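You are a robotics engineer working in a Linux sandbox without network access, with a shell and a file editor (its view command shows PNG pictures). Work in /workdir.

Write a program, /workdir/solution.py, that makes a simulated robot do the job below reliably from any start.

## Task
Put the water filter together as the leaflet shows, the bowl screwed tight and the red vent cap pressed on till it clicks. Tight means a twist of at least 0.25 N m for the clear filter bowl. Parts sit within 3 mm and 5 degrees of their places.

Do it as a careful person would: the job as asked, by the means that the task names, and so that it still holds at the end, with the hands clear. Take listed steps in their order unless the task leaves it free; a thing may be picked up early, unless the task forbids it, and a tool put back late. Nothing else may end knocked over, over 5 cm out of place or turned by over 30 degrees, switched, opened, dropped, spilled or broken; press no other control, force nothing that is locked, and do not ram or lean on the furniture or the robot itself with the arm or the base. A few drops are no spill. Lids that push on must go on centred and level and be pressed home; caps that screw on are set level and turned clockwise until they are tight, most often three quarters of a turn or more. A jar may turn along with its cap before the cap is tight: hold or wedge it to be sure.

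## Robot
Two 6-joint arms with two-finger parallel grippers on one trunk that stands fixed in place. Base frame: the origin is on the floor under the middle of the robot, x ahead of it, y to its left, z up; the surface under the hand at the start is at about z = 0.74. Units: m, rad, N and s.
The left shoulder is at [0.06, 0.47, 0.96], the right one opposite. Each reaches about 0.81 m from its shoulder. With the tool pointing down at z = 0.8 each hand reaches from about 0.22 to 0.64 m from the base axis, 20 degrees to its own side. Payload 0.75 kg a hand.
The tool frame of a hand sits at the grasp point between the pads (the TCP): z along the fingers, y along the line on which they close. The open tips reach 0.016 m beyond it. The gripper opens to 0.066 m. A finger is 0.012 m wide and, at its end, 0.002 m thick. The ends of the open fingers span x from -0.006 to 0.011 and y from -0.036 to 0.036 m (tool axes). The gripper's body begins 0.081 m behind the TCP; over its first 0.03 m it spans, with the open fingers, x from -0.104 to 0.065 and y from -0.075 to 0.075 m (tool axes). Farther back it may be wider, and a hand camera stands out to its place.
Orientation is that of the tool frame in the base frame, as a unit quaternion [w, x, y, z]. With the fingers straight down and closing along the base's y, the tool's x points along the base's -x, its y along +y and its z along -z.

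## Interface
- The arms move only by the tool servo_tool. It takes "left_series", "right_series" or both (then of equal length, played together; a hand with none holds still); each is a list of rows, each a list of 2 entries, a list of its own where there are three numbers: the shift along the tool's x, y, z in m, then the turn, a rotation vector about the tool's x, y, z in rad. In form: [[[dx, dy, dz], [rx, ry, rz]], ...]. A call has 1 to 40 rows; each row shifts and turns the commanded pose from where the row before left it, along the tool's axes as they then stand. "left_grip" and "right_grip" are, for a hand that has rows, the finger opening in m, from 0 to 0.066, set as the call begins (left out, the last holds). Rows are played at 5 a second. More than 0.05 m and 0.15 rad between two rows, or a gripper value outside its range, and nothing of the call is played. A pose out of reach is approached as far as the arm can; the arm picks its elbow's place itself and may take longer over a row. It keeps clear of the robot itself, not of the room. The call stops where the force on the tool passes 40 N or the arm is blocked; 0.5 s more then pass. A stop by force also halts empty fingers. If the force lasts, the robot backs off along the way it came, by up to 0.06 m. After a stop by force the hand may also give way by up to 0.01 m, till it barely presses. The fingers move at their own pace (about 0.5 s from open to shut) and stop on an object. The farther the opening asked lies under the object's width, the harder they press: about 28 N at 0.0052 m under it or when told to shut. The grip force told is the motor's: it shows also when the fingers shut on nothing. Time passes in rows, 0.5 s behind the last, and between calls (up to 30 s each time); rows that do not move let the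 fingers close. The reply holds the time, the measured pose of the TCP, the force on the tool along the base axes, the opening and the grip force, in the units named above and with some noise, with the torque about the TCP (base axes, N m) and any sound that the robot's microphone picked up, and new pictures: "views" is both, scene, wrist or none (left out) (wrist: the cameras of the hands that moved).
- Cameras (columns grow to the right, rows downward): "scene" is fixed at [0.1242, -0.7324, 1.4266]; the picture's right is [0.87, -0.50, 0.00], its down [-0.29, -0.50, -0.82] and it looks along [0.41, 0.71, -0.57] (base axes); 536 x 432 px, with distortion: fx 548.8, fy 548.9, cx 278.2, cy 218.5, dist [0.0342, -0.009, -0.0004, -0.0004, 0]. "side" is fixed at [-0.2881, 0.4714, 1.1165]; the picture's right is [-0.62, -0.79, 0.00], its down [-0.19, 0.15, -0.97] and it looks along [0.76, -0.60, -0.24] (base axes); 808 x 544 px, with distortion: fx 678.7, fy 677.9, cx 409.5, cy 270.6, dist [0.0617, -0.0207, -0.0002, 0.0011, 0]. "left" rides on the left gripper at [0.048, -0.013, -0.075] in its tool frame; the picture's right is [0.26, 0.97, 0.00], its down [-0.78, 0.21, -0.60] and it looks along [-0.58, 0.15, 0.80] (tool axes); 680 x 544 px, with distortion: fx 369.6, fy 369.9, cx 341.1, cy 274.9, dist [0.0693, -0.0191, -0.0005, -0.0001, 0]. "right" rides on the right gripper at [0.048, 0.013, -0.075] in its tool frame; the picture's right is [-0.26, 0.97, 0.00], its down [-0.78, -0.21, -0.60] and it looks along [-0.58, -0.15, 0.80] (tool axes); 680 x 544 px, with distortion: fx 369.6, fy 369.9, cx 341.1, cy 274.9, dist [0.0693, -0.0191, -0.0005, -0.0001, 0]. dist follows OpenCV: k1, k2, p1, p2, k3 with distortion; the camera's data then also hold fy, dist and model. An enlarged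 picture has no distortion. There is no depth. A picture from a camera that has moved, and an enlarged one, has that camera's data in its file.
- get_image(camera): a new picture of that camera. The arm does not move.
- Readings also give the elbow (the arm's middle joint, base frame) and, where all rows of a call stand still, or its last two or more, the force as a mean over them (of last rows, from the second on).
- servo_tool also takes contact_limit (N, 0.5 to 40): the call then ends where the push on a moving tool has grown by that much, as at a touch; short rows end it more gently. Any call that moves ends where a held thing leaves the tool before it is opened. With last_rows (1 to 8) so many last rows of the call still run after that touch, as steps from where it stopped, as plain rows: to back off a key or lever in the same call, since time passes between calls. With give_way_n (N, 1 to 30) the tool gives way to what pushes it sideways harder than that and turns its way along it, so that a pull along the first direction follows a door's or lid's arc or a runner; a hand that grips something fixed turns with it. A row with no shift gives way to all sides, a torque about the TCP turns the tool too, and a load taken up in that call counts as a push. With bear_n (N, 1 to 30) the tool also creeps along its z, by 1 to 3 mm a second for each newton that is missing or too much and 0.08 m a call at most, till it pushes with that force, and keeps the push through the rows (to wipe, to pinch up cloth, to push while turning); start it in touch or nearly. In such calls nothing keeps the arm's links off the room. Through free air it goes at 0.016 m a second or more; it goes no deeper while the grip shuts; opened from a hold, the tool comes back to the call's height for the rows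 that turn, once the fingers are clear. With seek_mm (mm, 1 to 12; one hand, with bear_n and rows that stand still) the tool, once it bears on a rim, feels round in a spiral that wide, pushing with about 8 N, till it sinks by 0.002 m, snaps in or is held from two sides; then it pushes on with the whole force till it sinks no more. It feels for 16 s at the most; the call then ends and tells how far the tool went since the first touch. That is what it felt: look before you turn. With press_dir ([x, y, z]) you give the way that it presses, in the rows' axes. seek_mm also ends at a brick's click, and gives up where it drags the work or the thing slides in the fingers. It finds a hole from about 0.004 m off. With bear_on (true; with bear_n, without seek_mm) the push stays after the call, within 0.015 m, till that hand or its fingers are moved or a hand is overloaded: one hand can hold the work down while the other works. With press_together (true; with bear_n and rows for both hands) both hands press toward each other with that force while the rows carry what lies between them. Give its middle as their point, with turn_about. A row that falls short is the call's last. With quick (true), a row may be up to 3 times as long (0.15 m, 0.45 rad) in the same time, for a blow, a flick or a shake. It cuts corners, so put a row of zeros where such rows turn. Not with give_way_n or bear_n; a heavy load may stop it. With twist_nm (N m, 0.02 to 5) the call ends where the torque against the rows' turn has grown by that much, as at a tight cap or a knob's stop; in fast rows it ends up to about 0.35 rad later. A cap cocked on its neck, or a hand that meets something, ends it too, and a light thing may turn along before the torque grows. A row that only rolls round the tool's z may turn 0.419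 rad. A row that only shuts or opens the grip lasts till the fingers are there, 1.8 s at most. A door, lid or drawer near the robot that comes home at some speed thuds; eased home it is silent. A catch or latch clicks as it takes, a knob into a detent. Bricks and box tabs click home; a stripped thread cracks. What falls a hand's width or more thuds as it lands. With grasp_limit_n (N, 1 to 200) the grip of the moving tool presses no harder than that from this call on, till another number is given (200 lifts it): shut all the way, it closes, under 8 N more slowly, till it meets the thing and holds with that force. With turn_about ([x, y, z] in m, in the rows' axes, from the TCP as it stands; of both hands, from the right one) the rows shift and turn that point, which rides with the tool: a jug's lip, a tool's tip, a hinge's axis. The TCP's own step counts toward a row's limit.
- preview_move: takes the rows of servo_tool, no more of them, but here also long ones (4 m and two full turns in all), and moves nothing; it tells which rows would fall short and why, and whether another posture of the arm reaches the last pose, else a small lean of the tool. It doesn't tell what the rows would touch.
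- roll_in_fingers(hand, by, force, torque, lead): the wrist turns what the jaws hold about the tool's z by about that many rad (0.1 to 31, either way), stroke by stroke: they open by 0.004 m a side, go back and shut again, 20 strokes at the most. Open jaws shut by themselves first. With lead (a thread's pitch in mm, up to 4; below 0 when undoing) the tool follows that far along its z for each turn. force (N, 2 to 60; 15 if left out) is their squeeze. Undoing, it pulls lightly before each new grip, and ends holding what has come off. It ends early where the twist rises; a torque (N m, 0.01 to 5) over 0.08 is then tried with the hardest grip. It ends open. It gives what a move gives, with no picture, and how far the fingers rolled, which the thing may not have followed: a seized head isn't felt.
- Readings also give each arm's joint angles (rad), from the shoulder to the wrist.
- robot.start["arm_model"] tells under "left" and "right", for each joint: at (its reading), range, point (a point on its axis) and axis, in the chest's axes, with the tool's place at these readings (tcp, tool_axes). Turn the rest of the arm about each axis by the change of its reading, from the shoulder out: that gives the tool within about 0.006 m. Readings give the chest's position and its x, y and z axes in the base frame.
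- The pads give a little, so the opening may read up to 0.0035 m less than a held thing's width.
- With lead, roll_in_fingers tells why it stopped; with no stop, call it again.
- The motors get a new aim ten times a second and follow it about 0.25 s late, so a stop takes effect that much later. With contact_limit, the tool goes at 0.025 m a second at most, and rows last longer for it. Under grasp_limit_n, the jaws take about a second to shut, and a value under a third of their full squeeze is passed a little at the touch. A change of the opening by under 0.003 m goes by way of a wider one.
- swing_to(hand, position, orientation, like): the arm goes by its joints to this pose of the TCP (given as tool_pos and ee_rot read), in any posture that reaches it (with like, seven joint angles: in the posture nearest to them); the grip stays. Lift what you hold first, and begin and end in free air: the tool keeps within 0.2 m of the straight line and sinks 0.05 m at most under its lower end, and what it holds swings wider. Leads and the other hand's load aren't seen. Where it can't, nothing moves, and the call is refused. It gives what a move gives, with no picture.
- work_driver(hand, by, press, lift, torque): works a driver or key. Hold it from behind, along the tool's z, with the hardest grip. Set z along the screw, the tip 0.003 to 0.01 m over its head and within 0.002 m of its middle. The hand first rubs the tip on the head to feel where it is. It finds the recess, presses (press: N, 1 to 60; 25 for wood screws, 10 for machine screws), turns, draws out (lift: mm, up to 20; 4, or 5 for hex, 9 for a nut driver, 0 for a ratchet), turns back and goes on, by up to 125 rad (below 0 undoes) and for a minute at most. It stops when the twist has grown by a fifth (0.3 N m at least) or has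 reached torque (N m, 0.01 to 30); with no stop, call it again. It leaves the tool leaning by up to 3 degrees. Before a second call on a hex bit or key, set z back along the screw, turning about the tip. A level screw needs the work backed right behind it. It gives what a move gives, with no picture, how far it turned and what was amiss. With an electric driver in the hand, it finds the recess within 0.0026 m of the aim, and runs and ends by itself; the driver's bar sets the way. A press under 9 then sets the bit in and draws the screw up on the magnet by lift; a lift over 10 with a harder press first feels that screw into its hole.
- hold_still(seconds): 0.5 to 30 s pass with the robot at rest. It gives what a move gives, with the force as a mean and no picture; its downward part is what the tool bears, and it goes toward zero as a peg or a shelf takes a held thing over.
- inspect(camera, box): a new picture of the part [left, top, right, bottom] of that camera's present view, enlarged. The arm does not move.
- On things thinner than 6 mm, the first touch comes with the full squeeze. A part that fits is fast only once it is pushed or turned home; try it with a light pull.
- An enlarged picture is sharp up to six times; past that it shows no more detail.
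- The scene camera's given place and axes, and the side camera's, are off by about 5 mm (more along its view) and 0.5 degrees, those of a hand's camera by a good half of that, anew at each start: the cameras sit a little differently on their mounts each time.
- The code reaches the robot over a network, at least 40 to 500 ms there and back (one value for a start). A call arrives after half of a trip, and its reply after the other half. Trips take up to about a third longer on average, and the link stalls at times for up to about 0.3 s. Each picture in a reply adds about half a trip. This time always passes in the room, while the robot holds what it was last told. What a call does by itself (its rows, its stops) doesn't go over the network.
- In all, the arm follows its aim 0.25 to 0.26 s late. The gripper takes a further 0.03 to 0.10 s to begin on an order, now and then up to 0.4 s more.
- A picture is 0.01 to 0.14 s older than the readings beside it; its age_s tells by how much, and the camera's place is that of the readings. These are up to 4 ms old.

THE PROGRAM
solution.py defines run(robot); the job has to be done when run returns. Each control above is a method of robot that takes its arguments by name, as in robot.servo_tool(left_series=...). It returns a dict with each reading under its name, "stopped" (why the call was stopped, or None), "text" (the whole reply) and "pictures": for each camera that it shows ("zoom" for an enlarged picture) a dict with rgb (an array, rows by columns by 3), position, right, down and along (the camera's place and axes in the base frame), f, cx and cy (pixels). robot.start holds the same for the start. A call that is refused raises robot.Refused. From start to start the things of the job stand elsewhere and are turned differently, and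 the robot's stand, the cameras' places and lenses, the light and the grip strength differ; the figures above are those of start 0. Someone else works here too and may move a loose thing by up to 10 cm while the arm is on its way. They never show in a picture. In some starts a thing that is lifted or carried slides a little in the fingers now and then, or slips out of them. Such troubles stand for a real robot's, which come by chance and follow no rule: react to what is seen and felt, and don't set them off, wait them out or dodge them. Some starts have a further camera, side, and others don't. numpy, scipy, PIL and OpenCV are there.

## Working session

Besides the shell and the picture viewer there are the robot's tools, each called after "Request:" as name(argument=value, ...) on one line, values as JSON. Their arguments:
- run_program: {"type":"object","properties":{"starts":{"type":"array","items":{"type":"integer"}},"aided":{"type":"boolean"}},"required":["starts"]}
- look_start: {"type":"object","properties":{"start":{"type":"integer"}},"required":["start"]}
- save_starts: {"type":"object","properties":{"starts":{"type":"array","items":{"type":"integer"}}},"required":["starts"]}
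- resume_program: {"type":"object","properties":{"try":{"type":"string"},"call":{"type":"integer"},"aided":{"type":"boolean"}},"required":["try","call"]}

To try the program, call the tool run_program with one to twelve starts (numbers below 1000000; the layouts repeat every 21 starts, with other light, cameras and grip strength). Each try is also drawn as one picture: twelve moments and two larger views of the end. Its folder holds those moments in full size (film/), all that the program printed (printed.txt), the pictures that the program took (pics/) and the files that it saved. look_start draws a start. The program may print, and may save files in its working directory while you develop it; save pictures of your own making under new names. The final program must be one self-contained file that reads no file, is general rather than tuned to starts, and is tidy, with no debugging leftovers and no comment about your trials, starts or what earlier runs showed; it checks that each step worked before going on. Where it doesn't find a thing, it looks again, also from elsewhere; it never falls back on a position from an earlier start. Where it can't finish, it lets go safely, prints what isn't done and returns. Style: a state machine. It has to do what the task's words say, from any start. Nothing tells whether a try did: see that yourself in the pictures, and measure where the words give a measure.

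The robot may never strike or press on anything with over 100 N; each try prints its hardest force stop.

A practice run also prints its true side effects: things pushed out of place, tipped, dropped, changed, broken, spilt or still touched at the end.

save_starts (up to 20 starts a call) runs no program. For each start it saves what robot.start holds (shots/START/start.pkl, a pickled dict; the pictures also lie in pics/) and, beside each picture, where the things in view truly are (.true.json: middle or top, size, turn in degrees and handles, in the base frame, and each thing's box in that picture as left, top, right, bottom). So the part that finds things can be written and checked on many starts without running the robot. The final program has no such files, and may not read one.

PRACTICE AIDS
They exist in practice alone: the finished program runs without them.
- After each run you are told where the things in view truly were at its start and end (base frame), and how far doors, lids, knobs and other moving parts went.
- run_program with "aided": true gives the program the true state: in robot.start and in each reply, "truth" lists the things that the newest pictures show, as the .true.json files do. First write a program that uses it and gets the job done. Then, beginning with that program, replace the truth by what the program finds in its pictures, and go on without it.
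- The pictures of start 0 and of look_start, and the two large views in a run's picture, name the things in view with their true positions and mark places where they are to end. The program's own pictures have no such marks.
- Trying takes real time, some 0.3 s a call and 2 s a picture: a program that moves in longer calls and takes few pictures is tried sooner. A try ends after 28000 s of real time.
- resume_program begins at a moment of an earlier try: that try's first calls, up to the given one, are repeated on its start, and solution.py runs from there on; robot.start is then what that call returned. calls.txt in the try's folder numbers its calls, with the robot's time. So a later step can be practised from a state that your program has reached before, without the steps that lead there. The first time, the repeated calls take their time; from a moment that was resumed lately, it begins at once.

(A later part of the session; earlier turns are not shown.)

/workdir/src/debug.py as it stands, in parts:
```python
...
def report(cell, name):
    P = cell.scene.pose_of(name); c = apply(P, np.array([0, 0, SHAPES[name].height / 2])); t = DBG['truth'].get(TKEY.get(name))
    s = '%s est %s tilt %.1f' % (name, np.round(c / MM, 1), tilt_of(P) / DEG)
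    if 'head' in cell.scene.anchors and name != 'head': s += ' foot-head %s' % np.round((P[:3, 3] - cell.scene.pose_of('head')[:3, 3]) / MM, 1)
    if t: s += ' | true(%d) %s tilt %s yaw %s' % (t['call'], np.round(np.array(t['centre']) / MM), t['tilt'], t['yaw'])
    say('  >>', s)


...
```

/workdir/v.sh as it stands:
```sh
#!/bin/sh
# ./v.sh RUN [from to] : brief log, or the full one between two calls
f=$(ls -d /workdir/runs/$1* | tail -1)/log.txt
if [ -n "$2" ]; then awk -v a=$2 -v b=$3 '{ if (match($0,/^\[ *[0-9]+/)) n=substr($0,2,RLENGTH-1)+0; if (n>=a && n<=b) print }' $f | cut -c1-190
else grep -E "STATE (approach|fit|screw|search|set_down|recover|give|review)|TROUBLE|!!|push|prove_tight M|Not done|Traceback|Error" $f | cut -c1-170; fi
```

```bash
cd /workdir; ./v.sh 027 0 100
```

```text
[ 14  47.6]    mv left to [499.  55. 764.] err [ 1.2  1.3 -0.7] deg [ 0.3 -0.3  0.1] b [-0.1  0.  -0.4] F [ 6 -2 -3] M [ 0.    0.26 -0.2 ] op 2.1/33
[ 15  48.4]   >> ring est [527.1  48.8 745.4] tilt 0.4 foot-head [ 1.7 98.2  1.4] | true(15) [522.  48. 746.] tilt 0 yaw 7.0
[ 16  51.0]    mv left to [499.  73. 764.] err [-1.3 -8.9  3.2] deg [-0.5 -1.  -0.2] b [-0.1  0.  -0.4] F [ 1 -7 -4] M [-0.06 -0.14  0.26] op 1.9/33
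[ 17  51.8]   >> ring est [524.7  56.4 749.7] tilt 1.1 foot-head [ -0.7 105.8   5.7] | true(17) [519.  56. 747.] tilt 5 yaw 7.0
[ 18  53.9]    mv left to [499.  55. 766.] err [-0.1  0.8 -1. ] deg [ 0.4 -0.2 -0. ] b [-0.1  0.  -0.4] F [-2  2  0] M [ 0.17 -0.04 -0.03] op 2.0/33
[ 19  54.7]   >> ring est [525.7  48.4 747.1] tilt 0.4 foot-head [ 0.3 97.8  3.1] | true(19) [520.  48. 746.] tilt 3 yaw 7.0
[ 20  57.2]    mv left to [499.  73. 766.] err [-1.2 -8.6  2.2] deg [-0.4 -1.  -0.3] b [-0.1  0.  -0.4] F [ 14 -13  -8] M [-0.03  0.16 -0.27] op 2.0/33
[ 21  58.0]   >> ring est [524.8  56.6 750.8] tilt 1.2 foot-head [ -0.5 106.    6.8] | true(21) [519.  56. 748.] tilt 6 yaw 7.0
[ 22  60.2]    mv left to [499.  55. 768.] err [ 0.9  1.1 -3.1] deg [ 0.4 -0.2 -0.1] b [-0.1  0.  -0.4] F [10 -4 -4] M [ 0.09 -0.01 -0.09] op 2.0/33
[ 23  61.0]   >> ring est [526.6  48.4 747.2] tilt 0.4 foot-head [ 1.2 97.9  3.2] | true(23) [521.  48. 746.] tilt 3 yaw 7.0
[ 24  63.5]    mv left to [499.  73. 768.] err [-1.3 -8.8  0.5] deg [-0.3 -1.1 -0.4] b [-0.1  0.  -0.4] F [ 16 -14  -8] M [-0.07  0.15 -0.24] op 2.0/33
[ 25  64.3]   >> ring est [524.6  56.4 751.1] tilt 1.1 foot-head [ -0.7 105.8   7.1] | true(25) [519.  56. 748.] tilt 6 yaw 7.0
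[ 26  66.4]    mv left to [499.  55. 770.] err [ 0.3  2.1 -2.7] deg [0.5 0.1 0. ] b [-0.1  0.  -0.4] F [-1  1 -3] M [-0.01  0.17 -0.05] op 2.0/33
[ 27  67.2]   >> ring est [526.   49.7 749.2] tilt 0.5 foot-head [ 0.5 99.2  5.2] | true(27) [520.  49. 747.] tilt 5 yaw 7.0
[ 28  69.7]    mv left to [499.  73. 770.] err [-1.5 -8.9 -0.4] deg [-0.3 -0.9 -0.1] b [-0.1  0.  -0.4] F [ 13 -13 -11] M [-0.24  0.16 -0.17] op 2.0/33
[ 29  70.5]   >> ring est [524.4  56.4 752.1] tilt 0.9 foot-head [ -0.9 105.8   8.1] | true(29) [519.  56. 749.] tilt 7 yaw 6.0
```

View /workdir/tmp/b.png

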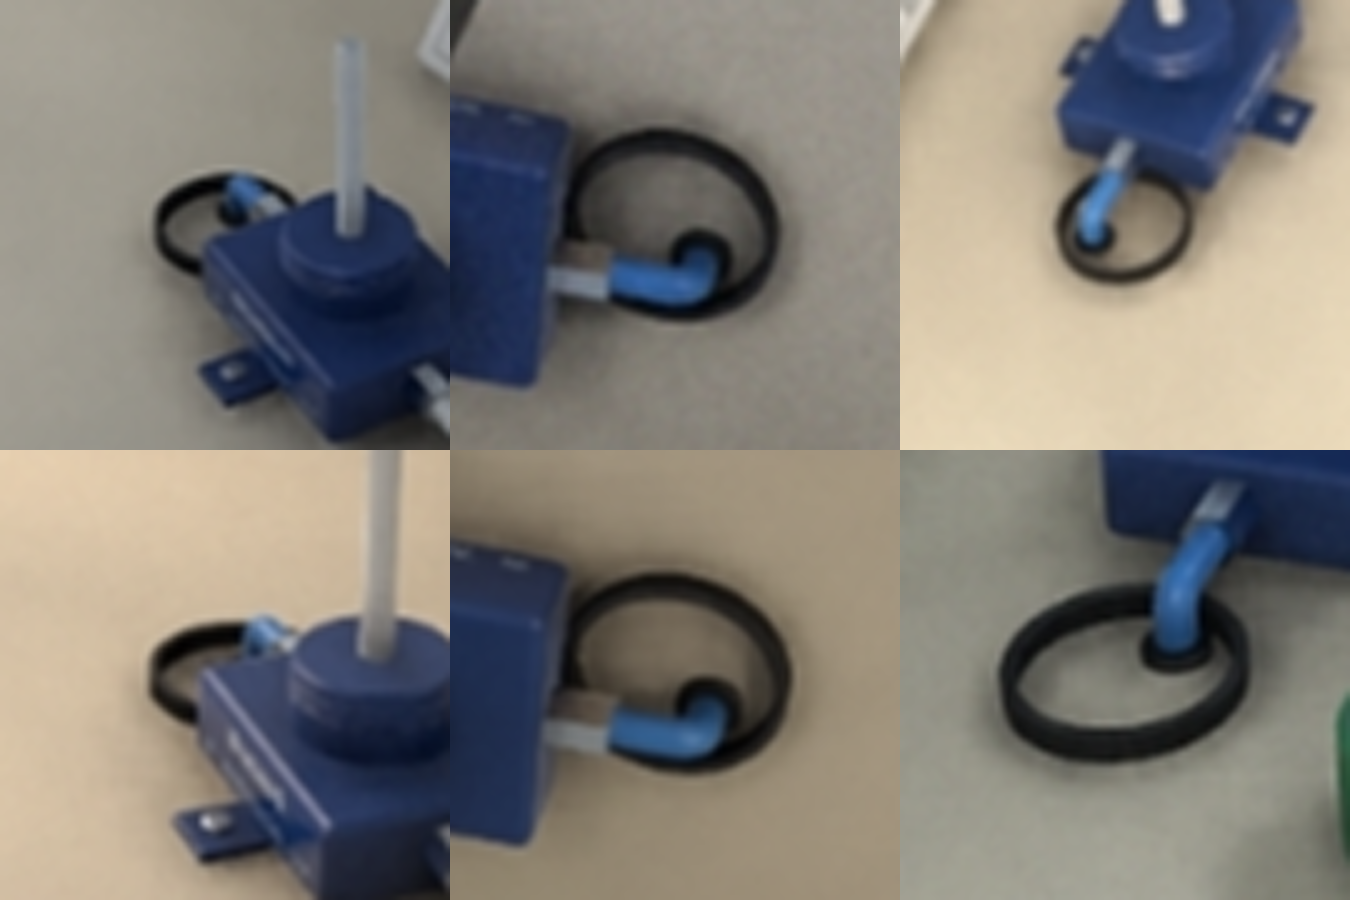

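```bash
cd /workdir
for s in 3 5 6; do ./v.sh 024_start$s | head -32 | cut -c1-150; done
```

```text
[  6  10.3] STATE approach ring right cost 0.6 lean 45 side -1 az 25 27 spot None
[ 22  65.0] STATE fit_ring ring right 
[ 42 100.5] STATE approach yellow right cost 0.5 lean 30 side 1 az 51 35 spot None
[ 55 131.1] STATE fit_cartridge yellow right 
[ 76 171.8] STATE approach green left cost 1.4 lean 45 side 1 az -24 -48 spot None
[ 94 218.4] STATE fit_cartridge green left 
[108 240.0] STATE approach bowl right cost 1.3 lean 35 side 1 az 40 42 spot None
[122 272.4] STATE fit_bowl bowl right 
[136 299.9] STATE screw bowl right 
[196 496.1]    !! servo_tool ['stopped in row 27 (right hand): the torque grew by the amount asked; the commanded pose is now the measured on']
[196 496.1] turned 1085 prove_tight M [-0.62 -0.21 -0.48] F [0.1 0.8 0.1]
[197 497.9]    push 2.0 0.6 moved [-0.1 -0.3 -0.3] deg [0.6 0.5 0.1] F [2.1 2.8 0.2] M [-0.27 -0.66  0.46]
[198 499.7]    push 0.0 0.0 moved [2.1 0.4 2.7] deg [ 0.4 -0.1  0.1] F [ 2.8  2.5 -6.2] M [ 0.01 -0.06  0.04]
[201 509.7]    !! servo_tool ['stopped in row 18 (right hand): the force on the tool passed its limit at 40 N (the readings are from after th']
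[201 509.7] turned 1117 prove_tight M [ 0.07 -0.4  -0.28] F [-1.3  0.1 -2.9]
[202 511.5]    push 2.0 0.6 moved [ 0.4 -0.1  0.5] deg [ 0.9  0.8 -0.5] F [-0.5 -1.1 -4.8] M [ 0.35 -0.41  0.36]
[203 513.4]    push 0.0 0.0 moved [ 1.5 -0.9  2.8] deg [-0.  -0.4  0.5] F [ 6.   4.6 -4.6] M [-0.15  0.06  0.  ]
[206 522.7]    !! servo_tool ['stopped in row 17 (right hand): the force on the tool passed its limit at 40 N (the readings are from after th']
[206 522.7] turned 1145 prove_tight M [ 0.12 -0.57 -0.37] F [-2.8 -1.9 -2.9]
[207 524.5]    push 2.0 0.6 moved [ 0.3 -0.2  0.7] deg [ 1.   1.  -0.8] F [ 0.9  1.3 -6.1] M [ 0.19 -0.54  0.04]
[208 526.3]    push 0.0 0.0 moved [ 1.  -1.   3.3] deg [-0.3 -0.5  0.6] F [ 3.6  3.4 -5.7] M [-0.1  -0.02  0.07]
[211 538.2]    !! servo_tool ['stopped in row 18 (right hand): the force on the tool passed its limit at 40 N (the readings are from after th']
[211 538.2] turned 1177 prove_tight M [-0.17  0.09 -0.2 ] F [ 6.4  6.6 -2. ]
[212 540.0]    push 2.0 0.6 moved [ 0.3 -0.2  0.4] deg [ 0.8  0.8 -0.3] F [ 0.8  3.6 -5.2] M [ 0.15 -0.52  0.24]
[213 541.8]    push 0.0 0.0 moved [ 0.5 -0.1  1.7] deg [-0.7 -0.4  1.2] F [ 4.4  3.7 -5.5] M [-0.2   0.23  0.06]
[216 551.0]    !! servo_tool ['stopped in row 19 (right hand): the force on the tool passed its limit at 40 N (the readings are from after th']
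[216 551.0] turned 1208 prove_tight M [ 0.24 -0.45 -0.61] F [ 1.5  2.3 -4.7]
[217 552.9]    push 2.0 0.6 moved [ 0.2 -0.4  0.4] deg [ 0.6  0.7 -0.1] F [ 6.   6.1 -3.7] M [ 0.42 -0.12  0.39]
[218 555.0]    push 0.0 0.0 moved [ 0.  -0.1  1.5] deg [-1.1 -0.6  1.6] F [ 2.2  1.8 -6.1] M [ 0.08  0.02 -0.06]
[221 565.6]    !! servo_tool ['stopped in row 16 (right hand): the torque grew by the amount asked; the commanded pose is now the measured on']
[221 565.6] turned 1234 prove_tight M [-0.17  0.12  0.  ] F [ 3.1  2.6 -3.3]
[222 567.4]    push 2.0 0.6 moved [ 0.2 -0.1  0.2] deg [ 0.5  0.5 -0.3] F [ 3.8  4.7 -4.3] M [-0.15 -0.2   0.5 ]
[  6  10.2] STATE approach ring left cost 0.7 lean 45 side 1 az -34 -40 spot None
[ 22  60.2] STATE fit_ring ring left 
[ 46  99.3] STATE approach yellow right cost 0.5 lean 30 side 1 az 4 42 spot None
[ 64 141.6] STATE fit_cartridge yellow right 
[ 84 177.5] STATE approach green left cost 1.3 lean 45 side 1 az -51 -48 spot None
[100 212.6] STATE fit_cartridge green left 
[118 244.2] STATE approach bowl right cost 1.5 lean 35 side 1 az 42 42 spot None
[132 273.7] STATE fit_bowl bowl right 
[153 319.6] STATE screw bowl right 
[212 507.4]    !! servo_tool ['stopped in row 14 (right hand): the torque grew by the amount asked; the commanded pose is now the measured on']
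[212 507.4] turned 1068 prove_tight M [-0.06 -0.51 -0.36] F [-1.3 -0.9  1. ]
[213 509.1]    push 2.0 0.6 moved [-0.2  0.3  0.3] deg [0.5 0.4 0.4] F [-7.7 -2.9 -0.1] M [-0.56 -0.95  0.05]
[214 510.8]    push 0.0 0.0 moved [ 4.2 -0.3  5.3] deg [ 0.4 -0.3  0.6] F [-1.5  0.4 -5.7] M [ 0.12 -0.29 -0.13]
[217 516.2]    !! servo_tool ['stopped in row 3 (right hand): the torque grew by the amount asked; the commanded pose is now the measured one']
[217 516.2] turned 1069 prove_tight M [ 0.05 -0.66 -0.46] F [-12.4  -6.8   0.2]
[218 517.9]    push 2.0 0.6 moved [ 0.2  0.1 -0.1] deg [ 0.3  0.2 -0. ] F [-1.   1.5  0.3] M [-0.4  -0.32  0.33]
[219 519.5]    push 0.0 0.0 moved [3.6 0.1 6.4] deg [ 0.6 -0.3  0.2] F [-1.2 -0.1 -5.2] M [ 0.11 -0.27 -0.16]
[222 523.9]    !! servo_tool ['stopped in row 3 (right hand): the torque grew by the amount asked; the commanded pose is now the measured one']
[222 523.9] turned 1070 prove_tight M [ 0.2  -0.58 -0.52] F [-12.4  -7.7  -0.3]
[223 525.6]    push 2.0 0.6 moved [0.  0.  0.1] deg [0.2 0.1 0. ] F [-0.2  1.   0. ] M [-0.37 -0.26  0.49]
[224 527.3]    push 0.0 0.0 moved [0.2 0.8 2.2] deg [ 0.2 -0.2  0.2] F [ 5.8  3.7 -5.8] M [-0.08 -0.08  0.04]
[227 532.0]    !! servo_tool ['stopped in row 3 (right hand): the torque grew by the amount asked; the commanded pose is now the measured one']
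[227 532.0] turned 1071 prove_tight M [-0.03 -0.79 -0.65] F [-13.5  -7.2  -0.5]
[228 533.7]    push 2.0 0.6 moved [ 0.1  0.1 -0.1] deg [0.2 0.1 0. ] F [-4.3 -1.6  0. ] M [-0.45 -0.57  0.11]
[229 535.4]    push 0.0 0.0 moved [1.2 1.1 3.8] deg [ 0.6 -0.6  0.5] F [ 5.9  4.5 -6.2] M [0.   0.06 0.02]
[232 540.2]    !! servo_tool ['stopped in row 2 (right hand): the torque grew by the amount asked; the commanded pose is now the measured one']
[232 540.2] turned 1071 prove_tight M [ 0.26 -0.68 -0.57] F [-12.3  -6.8   0.2]
[233 541.9]    push 2.0 0.6 moved [0.2 0.2 0. ] deg [0.  0.2 0. ] F [-17.4  -8.8   0.1] M [-0.15 -0.96  0.  ]
[234 543.6]    push 0.0 0.0 moved [3.1 1.  5.9] deg [ 0.6 -0.3  0. ] F [-1.6 -0.8 -5.1] M [ 0.05 -0.28 -0.17]
[237 552.5]    !! servo_tool ['stopped in row 15 (right hand): the force on the tool passed its limit at 40 N (the readings are from after th']
[237 552.5] turned 1096 prove_tight M [-0.32 -0.24 -0.41] F [ 3.7  4.3 -0.3]
[238 554.2]    push 2.0 0.6 moved [0.2 0.3 0.2] deg [ 0.4  0.3 -0.3] F [-2.   0.4 -1.9] M [-0.34 -0.38  0.39]
[  6   9.4] STATE approach ring right cost 0.9 lean 45 side 1 az 66 50 spot None
[ 22  63.5] STATE fit_ring ring right 
[ 38  85.3] STATE approach yellow right cost 0.4 lean 30 side 1 az 55 35 spot None
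[ 51 112.4] STATE fit_cartridge yellow right 
[ 65 132.5] STATE approach green right cost 1.4 lean 30 side 1 az -43 35 spot None
[ 78 163.7] STATE fit_cartridge green right 
[ 95 190.4] STATE approach bowl right cost 1.4 lean 35 side 1 az -5 35 spot None
[108 215.0] STATE fit_bowl bowl right 
[127 251.5] STATE screw bowl right 
[188 447.8]    !! servo_tool ['stopped in row 36 (right hand): the torque grew by the amount asked; the commanded pose is now the measured on']
[188 447.8] turned 1101 prove_tight M [-0.38  0.17 -0.3 ] F [ 7.   5.6 -0.5]
[189 449.4]    push 2.0 0.6 moved [-0.1 -0.4 -0.4] deg [ 1.   0.8 -0.6] F [12.6 11.9  0.5] M [-0.87  0.03  0.  ]
[190 451.1]    push 0.0 0.0 moved [ 1.8 -1.5  0.4] deg [ 0.  -0.1 -0.1] F [ 3.8  3.6 -6.3] M [-0.1   0.2  -0.14]
[193 457.8]    !! servo_tool ['stopped in row 3 (right hand): the torque grew by the amount asked; the commanded pose is now the measured one']
[193 457.8] turned 1102 prove_tight M [-0.05 -0.54 -0.37] F [-11.3  -4.3  -1.3]
[194 459.4]    push 2.0 0.6 moved [0.1 0.  0. ] deg [ 0.1  0.1 -0.1] F [-10.1  -4.   -0.3] M [-0.26 -0.2   0.41]
[195 461.1]    push 0.0 0.0 moved [ 2.5 -0.1  4.3] deg [ 0.4 -0.3  0. ] F [ 9.2  4.8 -4.5] M [-0.11  0.16  0.15]
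[198 465.5]    !! servo_tool ['stopped in row 3 (right hand): the torque grew by the amount asked; the commanded pose is now the measured one']
[198 465.5] turned 1105 prove_tight M [-0.01 -0.33 -0.28] F [-9.  -2.8  0. ]
[199 467.2]    push 2.0 0.6 moved [ 0.3 -0.1  0. ] deg [ 0.4  0.1 -0.1] F [4.7 4.6 0.8] M [-0.36 -0.11  0.42]
[200 468.8]    push 0.0 0.0 moved [ 2.3 -1.5  3.1] deg [ 0.  -0.5  0.6] F [ 4.2  3.3 -7.1] M [ 0.1  -0.16 -0.07]
[203 473.0]    !! servo_tool ['stopped in row 3 (right hand): the torque grew by the amount asked; the commanded pose is now the measured one']
[203 473.0] turned 1106 prove_tight M [ 0.05 -0.29 -0.31] F [-9.4 -3.2 -0.8]
[204 474.6]    push 2.0 0.6 moved [ 0.3 -0.1  0. ] deg [ 0.3  0.4 -0. ] F [-15.7  -6.6   0.1] M [-0.19 -0.74 -0.01]
[205 476.3]    push 0.0 0.0 moved [ 3.4 -1.4  5. ] deg [ 0.5 -0.4  0.2] F [ 0.6 -1.1 -4.9] M [ 0.08 -0.22 -0.15]
[208 486.4]    !! servo_tool ['stopped in row 17 (right hand): the force on the tool passed its limit at 40 N (the readings are from after th']
[208 486.4] turned 1136 prove_tight M [-0.22  0.01 -0.14] F [ 3.5  3.2 -2. ]
[209 488.0]    push 2.0 0.6 moved [ 0.6 -0.1  0.4] deg [ 0.8  0.8 -0.9] F [-4.7 -1.4 -2.2] M [-0.17 -0.32  0.3 ]
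[210 489.6]    push 0.0 0.0 moved [3.  1.3 5.6] deg [ 0.1 -0.5 -0.1] F [ 1.6  0.5 -2.9] M [-0.14  0.25  0.04]
[213 494.8]    !! servo_tool ['stopped in row 3 (right hand): the torque grew by the amount asked; the commanded pose is now the measured one']
[213 494.8] turned 1137 prove_tight M [-0.01 -0.3  -0.31] F [-9.6 -3.4 -0.3]
[214 496.4]    push 2.0 0.6 moved [0.3 0.  0.1] deg [ 0.3  0.4 -0. ] F [-5.5 -1.4  0. ] M [-0.23 -0.44  0.25]
```

```bash
cd /workdir; ./v.sh 024_start7 7 45 | grep -v "obs head" | cut -c1-150
```

```text
[  7  33.7]    mv right to [ 330. -330. 1000.] err [0.4 0.7 0.7] deg [-0.2  0.  -0.1] b [0. 0. 0.] F [4 2 1] M [-0.19  0.21  0.05] op 65.9/0
[  7  33.7]    travel right q [ 0.37 -0.32  2.14  0.17  1.07 -0.72] op 65.9 cpu 0.0
[  8  37.3]    mv left to [387. 207. 799.] err [ 1.9 -1.7  0.8] deg [-0.3 -0.2 -0. ] b [0. 0. 0.] F [-1 -1  2] M [0.06 0.15 0.09] op 18.0/0
[  8  37.3]    travel left q [-0.73  0.42  2.39 -0.16 -0.57  0.04] op 18.0 cpu 0.0
[  9  38.2]      obs ring left ok sup 1.00 n 180 sur 1.8 d(mm) [-4.1 -0.7 -3. ] rot 0.7
[ 10  41.4]    mv left to [406. 195. 779.] err [ 1.2 -0.9  0.6] deg [-0.1 -0.1  0.3] b [0. 0. 0.] F [-1  1  0] M [ 0.02 -0.05 -0.09] op 18.0/0
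[ 11  42.4]      obs ring left ok sup 1.00 n 194 sur 1.0 d(mm) [-0.   0.1  0.3] rot 0.2
[ 12  45.4]    mv left to [424. 182. 760.] err [ 1.3 -0.9 -0. ] deg [-0.1 -0.1  0.2] b [-0.6  0.4 -0.3] F [ 0  1 -1] M [-0.06 -0.17 -0.11] op 18.0/0
[ 12  45.4]   >> ring est [446.6 199.5 744. ] tilt 0.0 foot-head [-71.7 246.   -0. ] | true(12) [450. 196. 744.] tilt 0 yaw -108.0
[ 12  45.4] STATE lift ring left 
[ 14  48.7]    mv left to [425. 180. 790.] err [-0.   0.1 -2.8] deg [0.3 0.2 0.1] b [-1.   0.7 -0.1] F [ 1 -1 -6] M [-0.08 -0.13  0.02] op 2.9/27
[ 15  49.6]      obs ring left ok sup 0.92 n 147 sur 2.3 d(mm) [-3.4 -0.2  3.1] rot 4.4
[ 15  49.6]   >> ring est [446.  198.7 773.4] tilt 4.3 foot-head [-72.1 245.5  29.4] | true(15) [448. 196. 774.] tilt 5 yaw -106.0
[ 15  49.6] STATE carry ring left 
[ 16  53.9]    mv left to [497.  31. 910.] err [ 0.4  1.5 -0.2] deg [ 0.1 -0.2 -0.1] b [-1.   0.7 -0.1] F [-6  4 -2] M [-0.1  -0.05  0.11] op 2.9/27
[ 16  53.9]    travel left q [-0.58  0.79  1.09 -0.9   1.03  1.38] op 2.9 cpu 0.1
[ 17  54.9]      obs ring left ok sup 0.92 n 148 sur 0.8 d(mm) [-2.7  0.6  0.8] rot 0.0
[ 17  54.9]   >> ring est [522.6  23.9 894.4] tilt 0.2 foot-head [  4.3  70.6 150.4] | true(17) [524.  21. 894.] tilt 1 yaw -164.0
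[ 18  57.9]    mv left to [493. -39. 908.] err [-1.2 -1.  -0.9] deg [ 0.2 -0.1 -0.1] b [0. 0. 0.] F [12 -9  0] M [ 0.22  0.09 -0.22] op 2.9/27
[ 19  58.9]      obs ring left ok sup 0.93 n 149 sur 0.6 d(mm) [-2.3  0.5  0.7] rot 0.1
[ 20  58.9]      obs ring right* ok sup 1.00 n 152 sur 1.2 d(mm) [ 0.2 -1.2  0.4] rot 0.3
[ 20  58.9]   >> ring est [516.8 -48.1 891.6] tilt 0.2 foot-head [ -1.4  -1.  147.6] | true(20) [519. -50. 892.] tilt 1 yaw -164.0
[ 20  58.9] STATE fit_ring ring left 
[ 21  63.3]    mv left to [493. -39. 823.] err [-1.   0.5 -3.1] deg [ 0.3 -0.2 -0.1] b [0.6 0.5 0.4] F [ 14 -11  -3] M [ 0.19  0.1  -0.23] op 2.9/27
[ 22  66.3]    mv left to [494. -40. 824.] err [ 1.3 -0.9  2.3] deg [-0.1 -0.7 -0.2] b [ 0.8 -0.   1.7] F [ 6 -6 -1] M [-0.02 -0.19  0.17] op 2.9/27
[ 23  68.8]    mv left to [493. -39. 822.] err [1.2 0.3 1.2] deg [ 0.2 -0.3  0.1] b [-0.4  0.5 -0.4] F [ 4 -3  0] M [ 0.    0.25 -0.16] op 2.9/27
[ 24  69.7]      obs ring left ok sup 0.90 n 146 sur 0.9 d(mm) [-2.5  0.4  0.8] rot 0.2
[ 25  69.7]      obs ring right* ok sup 0.77 n 113 sur 1.2 d(mm) [-0.4  0.7 -0.2] rot 0.2
[ 25  69.7]   >> ring est [519.2 -46.  807.6] tilt 0.3 foot-head [ 0.9  1.2 63.6] | true(25) [521. -48. 808.] tilt 0 yaw -164.0
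[ 26  73.1]    mv left to [492. -40. 817.] err [ 0.7 -0.8  0.5] deg [ 0.1 -0.3 -0.3] b [-0.8  0.  -0.9] F [11 -9 -3] M [-0.05  0.02  0.08] op 2.9/27
[ 27  75.8]    mv left to [492. -39. 817.] err [ 0.8 -0.6  0. ] deg [ 0.  -0.3  0.1] b [-0.8  0.5 -0.7] F [ 6 -6 -2] M [-0.09  0.03  0.12] op 2.9/27
[ 28  78.7]    mv left to [492. -39. 808.] err [ 0.7 -0.2  3. ] deg [-0.  -0.5 -0.1] b [-0.9  0.5 -0.4] F [ 7 -6 -1] M [ 0.11  0.   -0.03] op 2.9/27
[ 29  79.7]      obs ring left ok sup 0.90 n 145 sur 1.7 d(mm) [-2.8  0.3  1.2] rot 0.7
[ 30  79.7]      obs ring right* ok sup 0.95 n 139 sur 1.9 d(mm) [ 0.4 -1.3  1.1] rot 0.5
[ 30  79.7]   >> ring est [518.  -47.  795.5] tilt 0.6 foot-head [-0.3  0.2 51.6] | true(30) [520. -49. 795.] tilt 1 yaw -164.0
[ 31  84.0]    mv left to [493. -40. 808.] err [ 0.6 -1.   3.5] deg [-0.  -0.4 -0. ] b [-0.7  0.4 -0.4] F [ 6 -6  0] M [ 0.14 -0.01 -0.08] op 2.9/27
[ 32  84.9]      obs ring left ok sup 0.91 n 149 sur 1.1 d(mm) [-2.7  0.5  0.8] rot 0.3
[ 33  84.9]      obs ring right* ok sup 0.91 n 135 sur 1.2 d(mm) [ 0.3 -0.2  0.2] rot 0.3
[ 33  84.9]   >> ring est [518.6 -48.7 795.8] tilt 0.3 foot-head [ 0.2 -1.4 51.8] | true(33) [521. -51. 796.] tilt 1 yaw -164.0
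[ 34  89.3]    mv left to [493. -39. 808.] err [-0.1 -0.9  3.4] deg [-0.1 -0.4 -0.1] b [-0.7  0.7 -0.4] F [-2  1  0] M [-0.08 -0.13  0.23] op 2.9/27
[ 35  90.2]      obs ring left ok sup 0.90 n 146 sur 0.8 d(mm) [-2.4  0.5  0.9] rot 0.3
[ 36  90.2]      obs ring right* ok sup 0.87 n 129 sur 1.3 d(mm) [ 0.1 -0.1  0.2] rot 0.3
[ 36  90.2]   >> ring est [518.2 -47.  795.8] tilt 0.5 foot-head [-0.2  0.3 51.8] | true(36) [520. -49. 796.] tilt 1 yaw -164.0
[ 37  94.6]    mv left to [493. -38. 808.] err [ 0.9 -0.9  4.4] deg [-0.3 -0.7  0. ] b [-0.5  0.7 -0.4] F [-3  2  0] M [-0.01 -0.22  0.23] op 2.9/27
[ 38  95.5]      obs ring left ok sup 0.90 n 147 sur 0.9 d(mm) [-2.5  0.4  0.8] rot 0.2
[ 39  95.5]      obs ring right* ok sup 0.97 n 142 sur 1.4 d(mm) [-0.   0.2  0.2] rot 0.2
[ 39  95.5]   >> ring est [519.5 -46.2 796.8] tilt 0.6 foot-head [ 1.2  1.1 52.9] | true(39) [522. -48. 797.] tilt 1 yaw -164.0
[ 40 100.0]    mv left to [493. -40. 808.] err [ 1.  -1.4  5.4] deg [-0.  -0.5 -0.4] b [-0.7  0.8 -0.4] F [-6  5  2] M [-0.08 -0.07  0.13] op 2.9/27
[ 41 100.9]      obs ring left ok sup 0.79 n 129 sur 1.1 d(mm) [-2.7  0.4  0.8] rot 0.2
[ 42 100.9]      obs ring right* ok sup 0.95 n 141 sur 1.1 d(mm) [ 0.1  0.2 -0. ] rot 0.2
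[ 42 100.9]   >> ring est [519.2 -48.6 797.6] tilt 0.4 foot-head [ 0.8 -1.2 53.6] | true(42) [521. -51. 797.] tilt 1 yaw -164.0
[ 43 105.3]    mv left to [492. -37. 808.] err [ 2.1 -1.   4.6] deg [-0.2 -0.8  0.3] b [-0.9  1.1 -0.4] F [ 0 -1  1] M [-0.17 -0.12  0.18] op 2.9/27
[ 44 106.2]      obs ring left ok sup 0.89 n 145 sur 0.7 d(mm) [-2.4  0.5  0.8] rot 0.1
[ 45 106.2]      obs ring right* ok sup 0.97 n 142 sur 0.9 d(mm) [ 0.2 -0.1  0.1] rot 0.2
[ 45 106.2]   >> ring est [519.6 -45.7 796.9] tilt 0.9 foot-head [ 1.2  1.7 52.9] | true(45) [521. -48. 797.] tilt 1 yaw -164.0
```

```bash
cd /workdir; ls; wc -l src/*
```

```text
__pycache__
ba.py
build.sh
dev.py
e0.py
e1.py
e2.py
e3.py
e4.py
e5.py
e6.py
e7.py
e8.py
e9.py
ed.py
exp1.py
lay.py
m.py
mont.py
pics
runs
shots
solution.py
src
start0
t1.py
t10.py
t11.py
t12.py
t13.py
t14.py
t15.py
t2.py
t3.py
t4.py
t5.py
t6.py
t7.py
t8.py
t9.py
tmp
v.sh
   193 src/1_base.py
   260 src/2_vision.py
   322 src/3_scene.py
   195 src/4_arm.py
   316 src/5_room.py
   154 src/6_cell.py
   383 src/7_job.py
   181 src/debug.py
   225 src/v0.py
  2229 total
```

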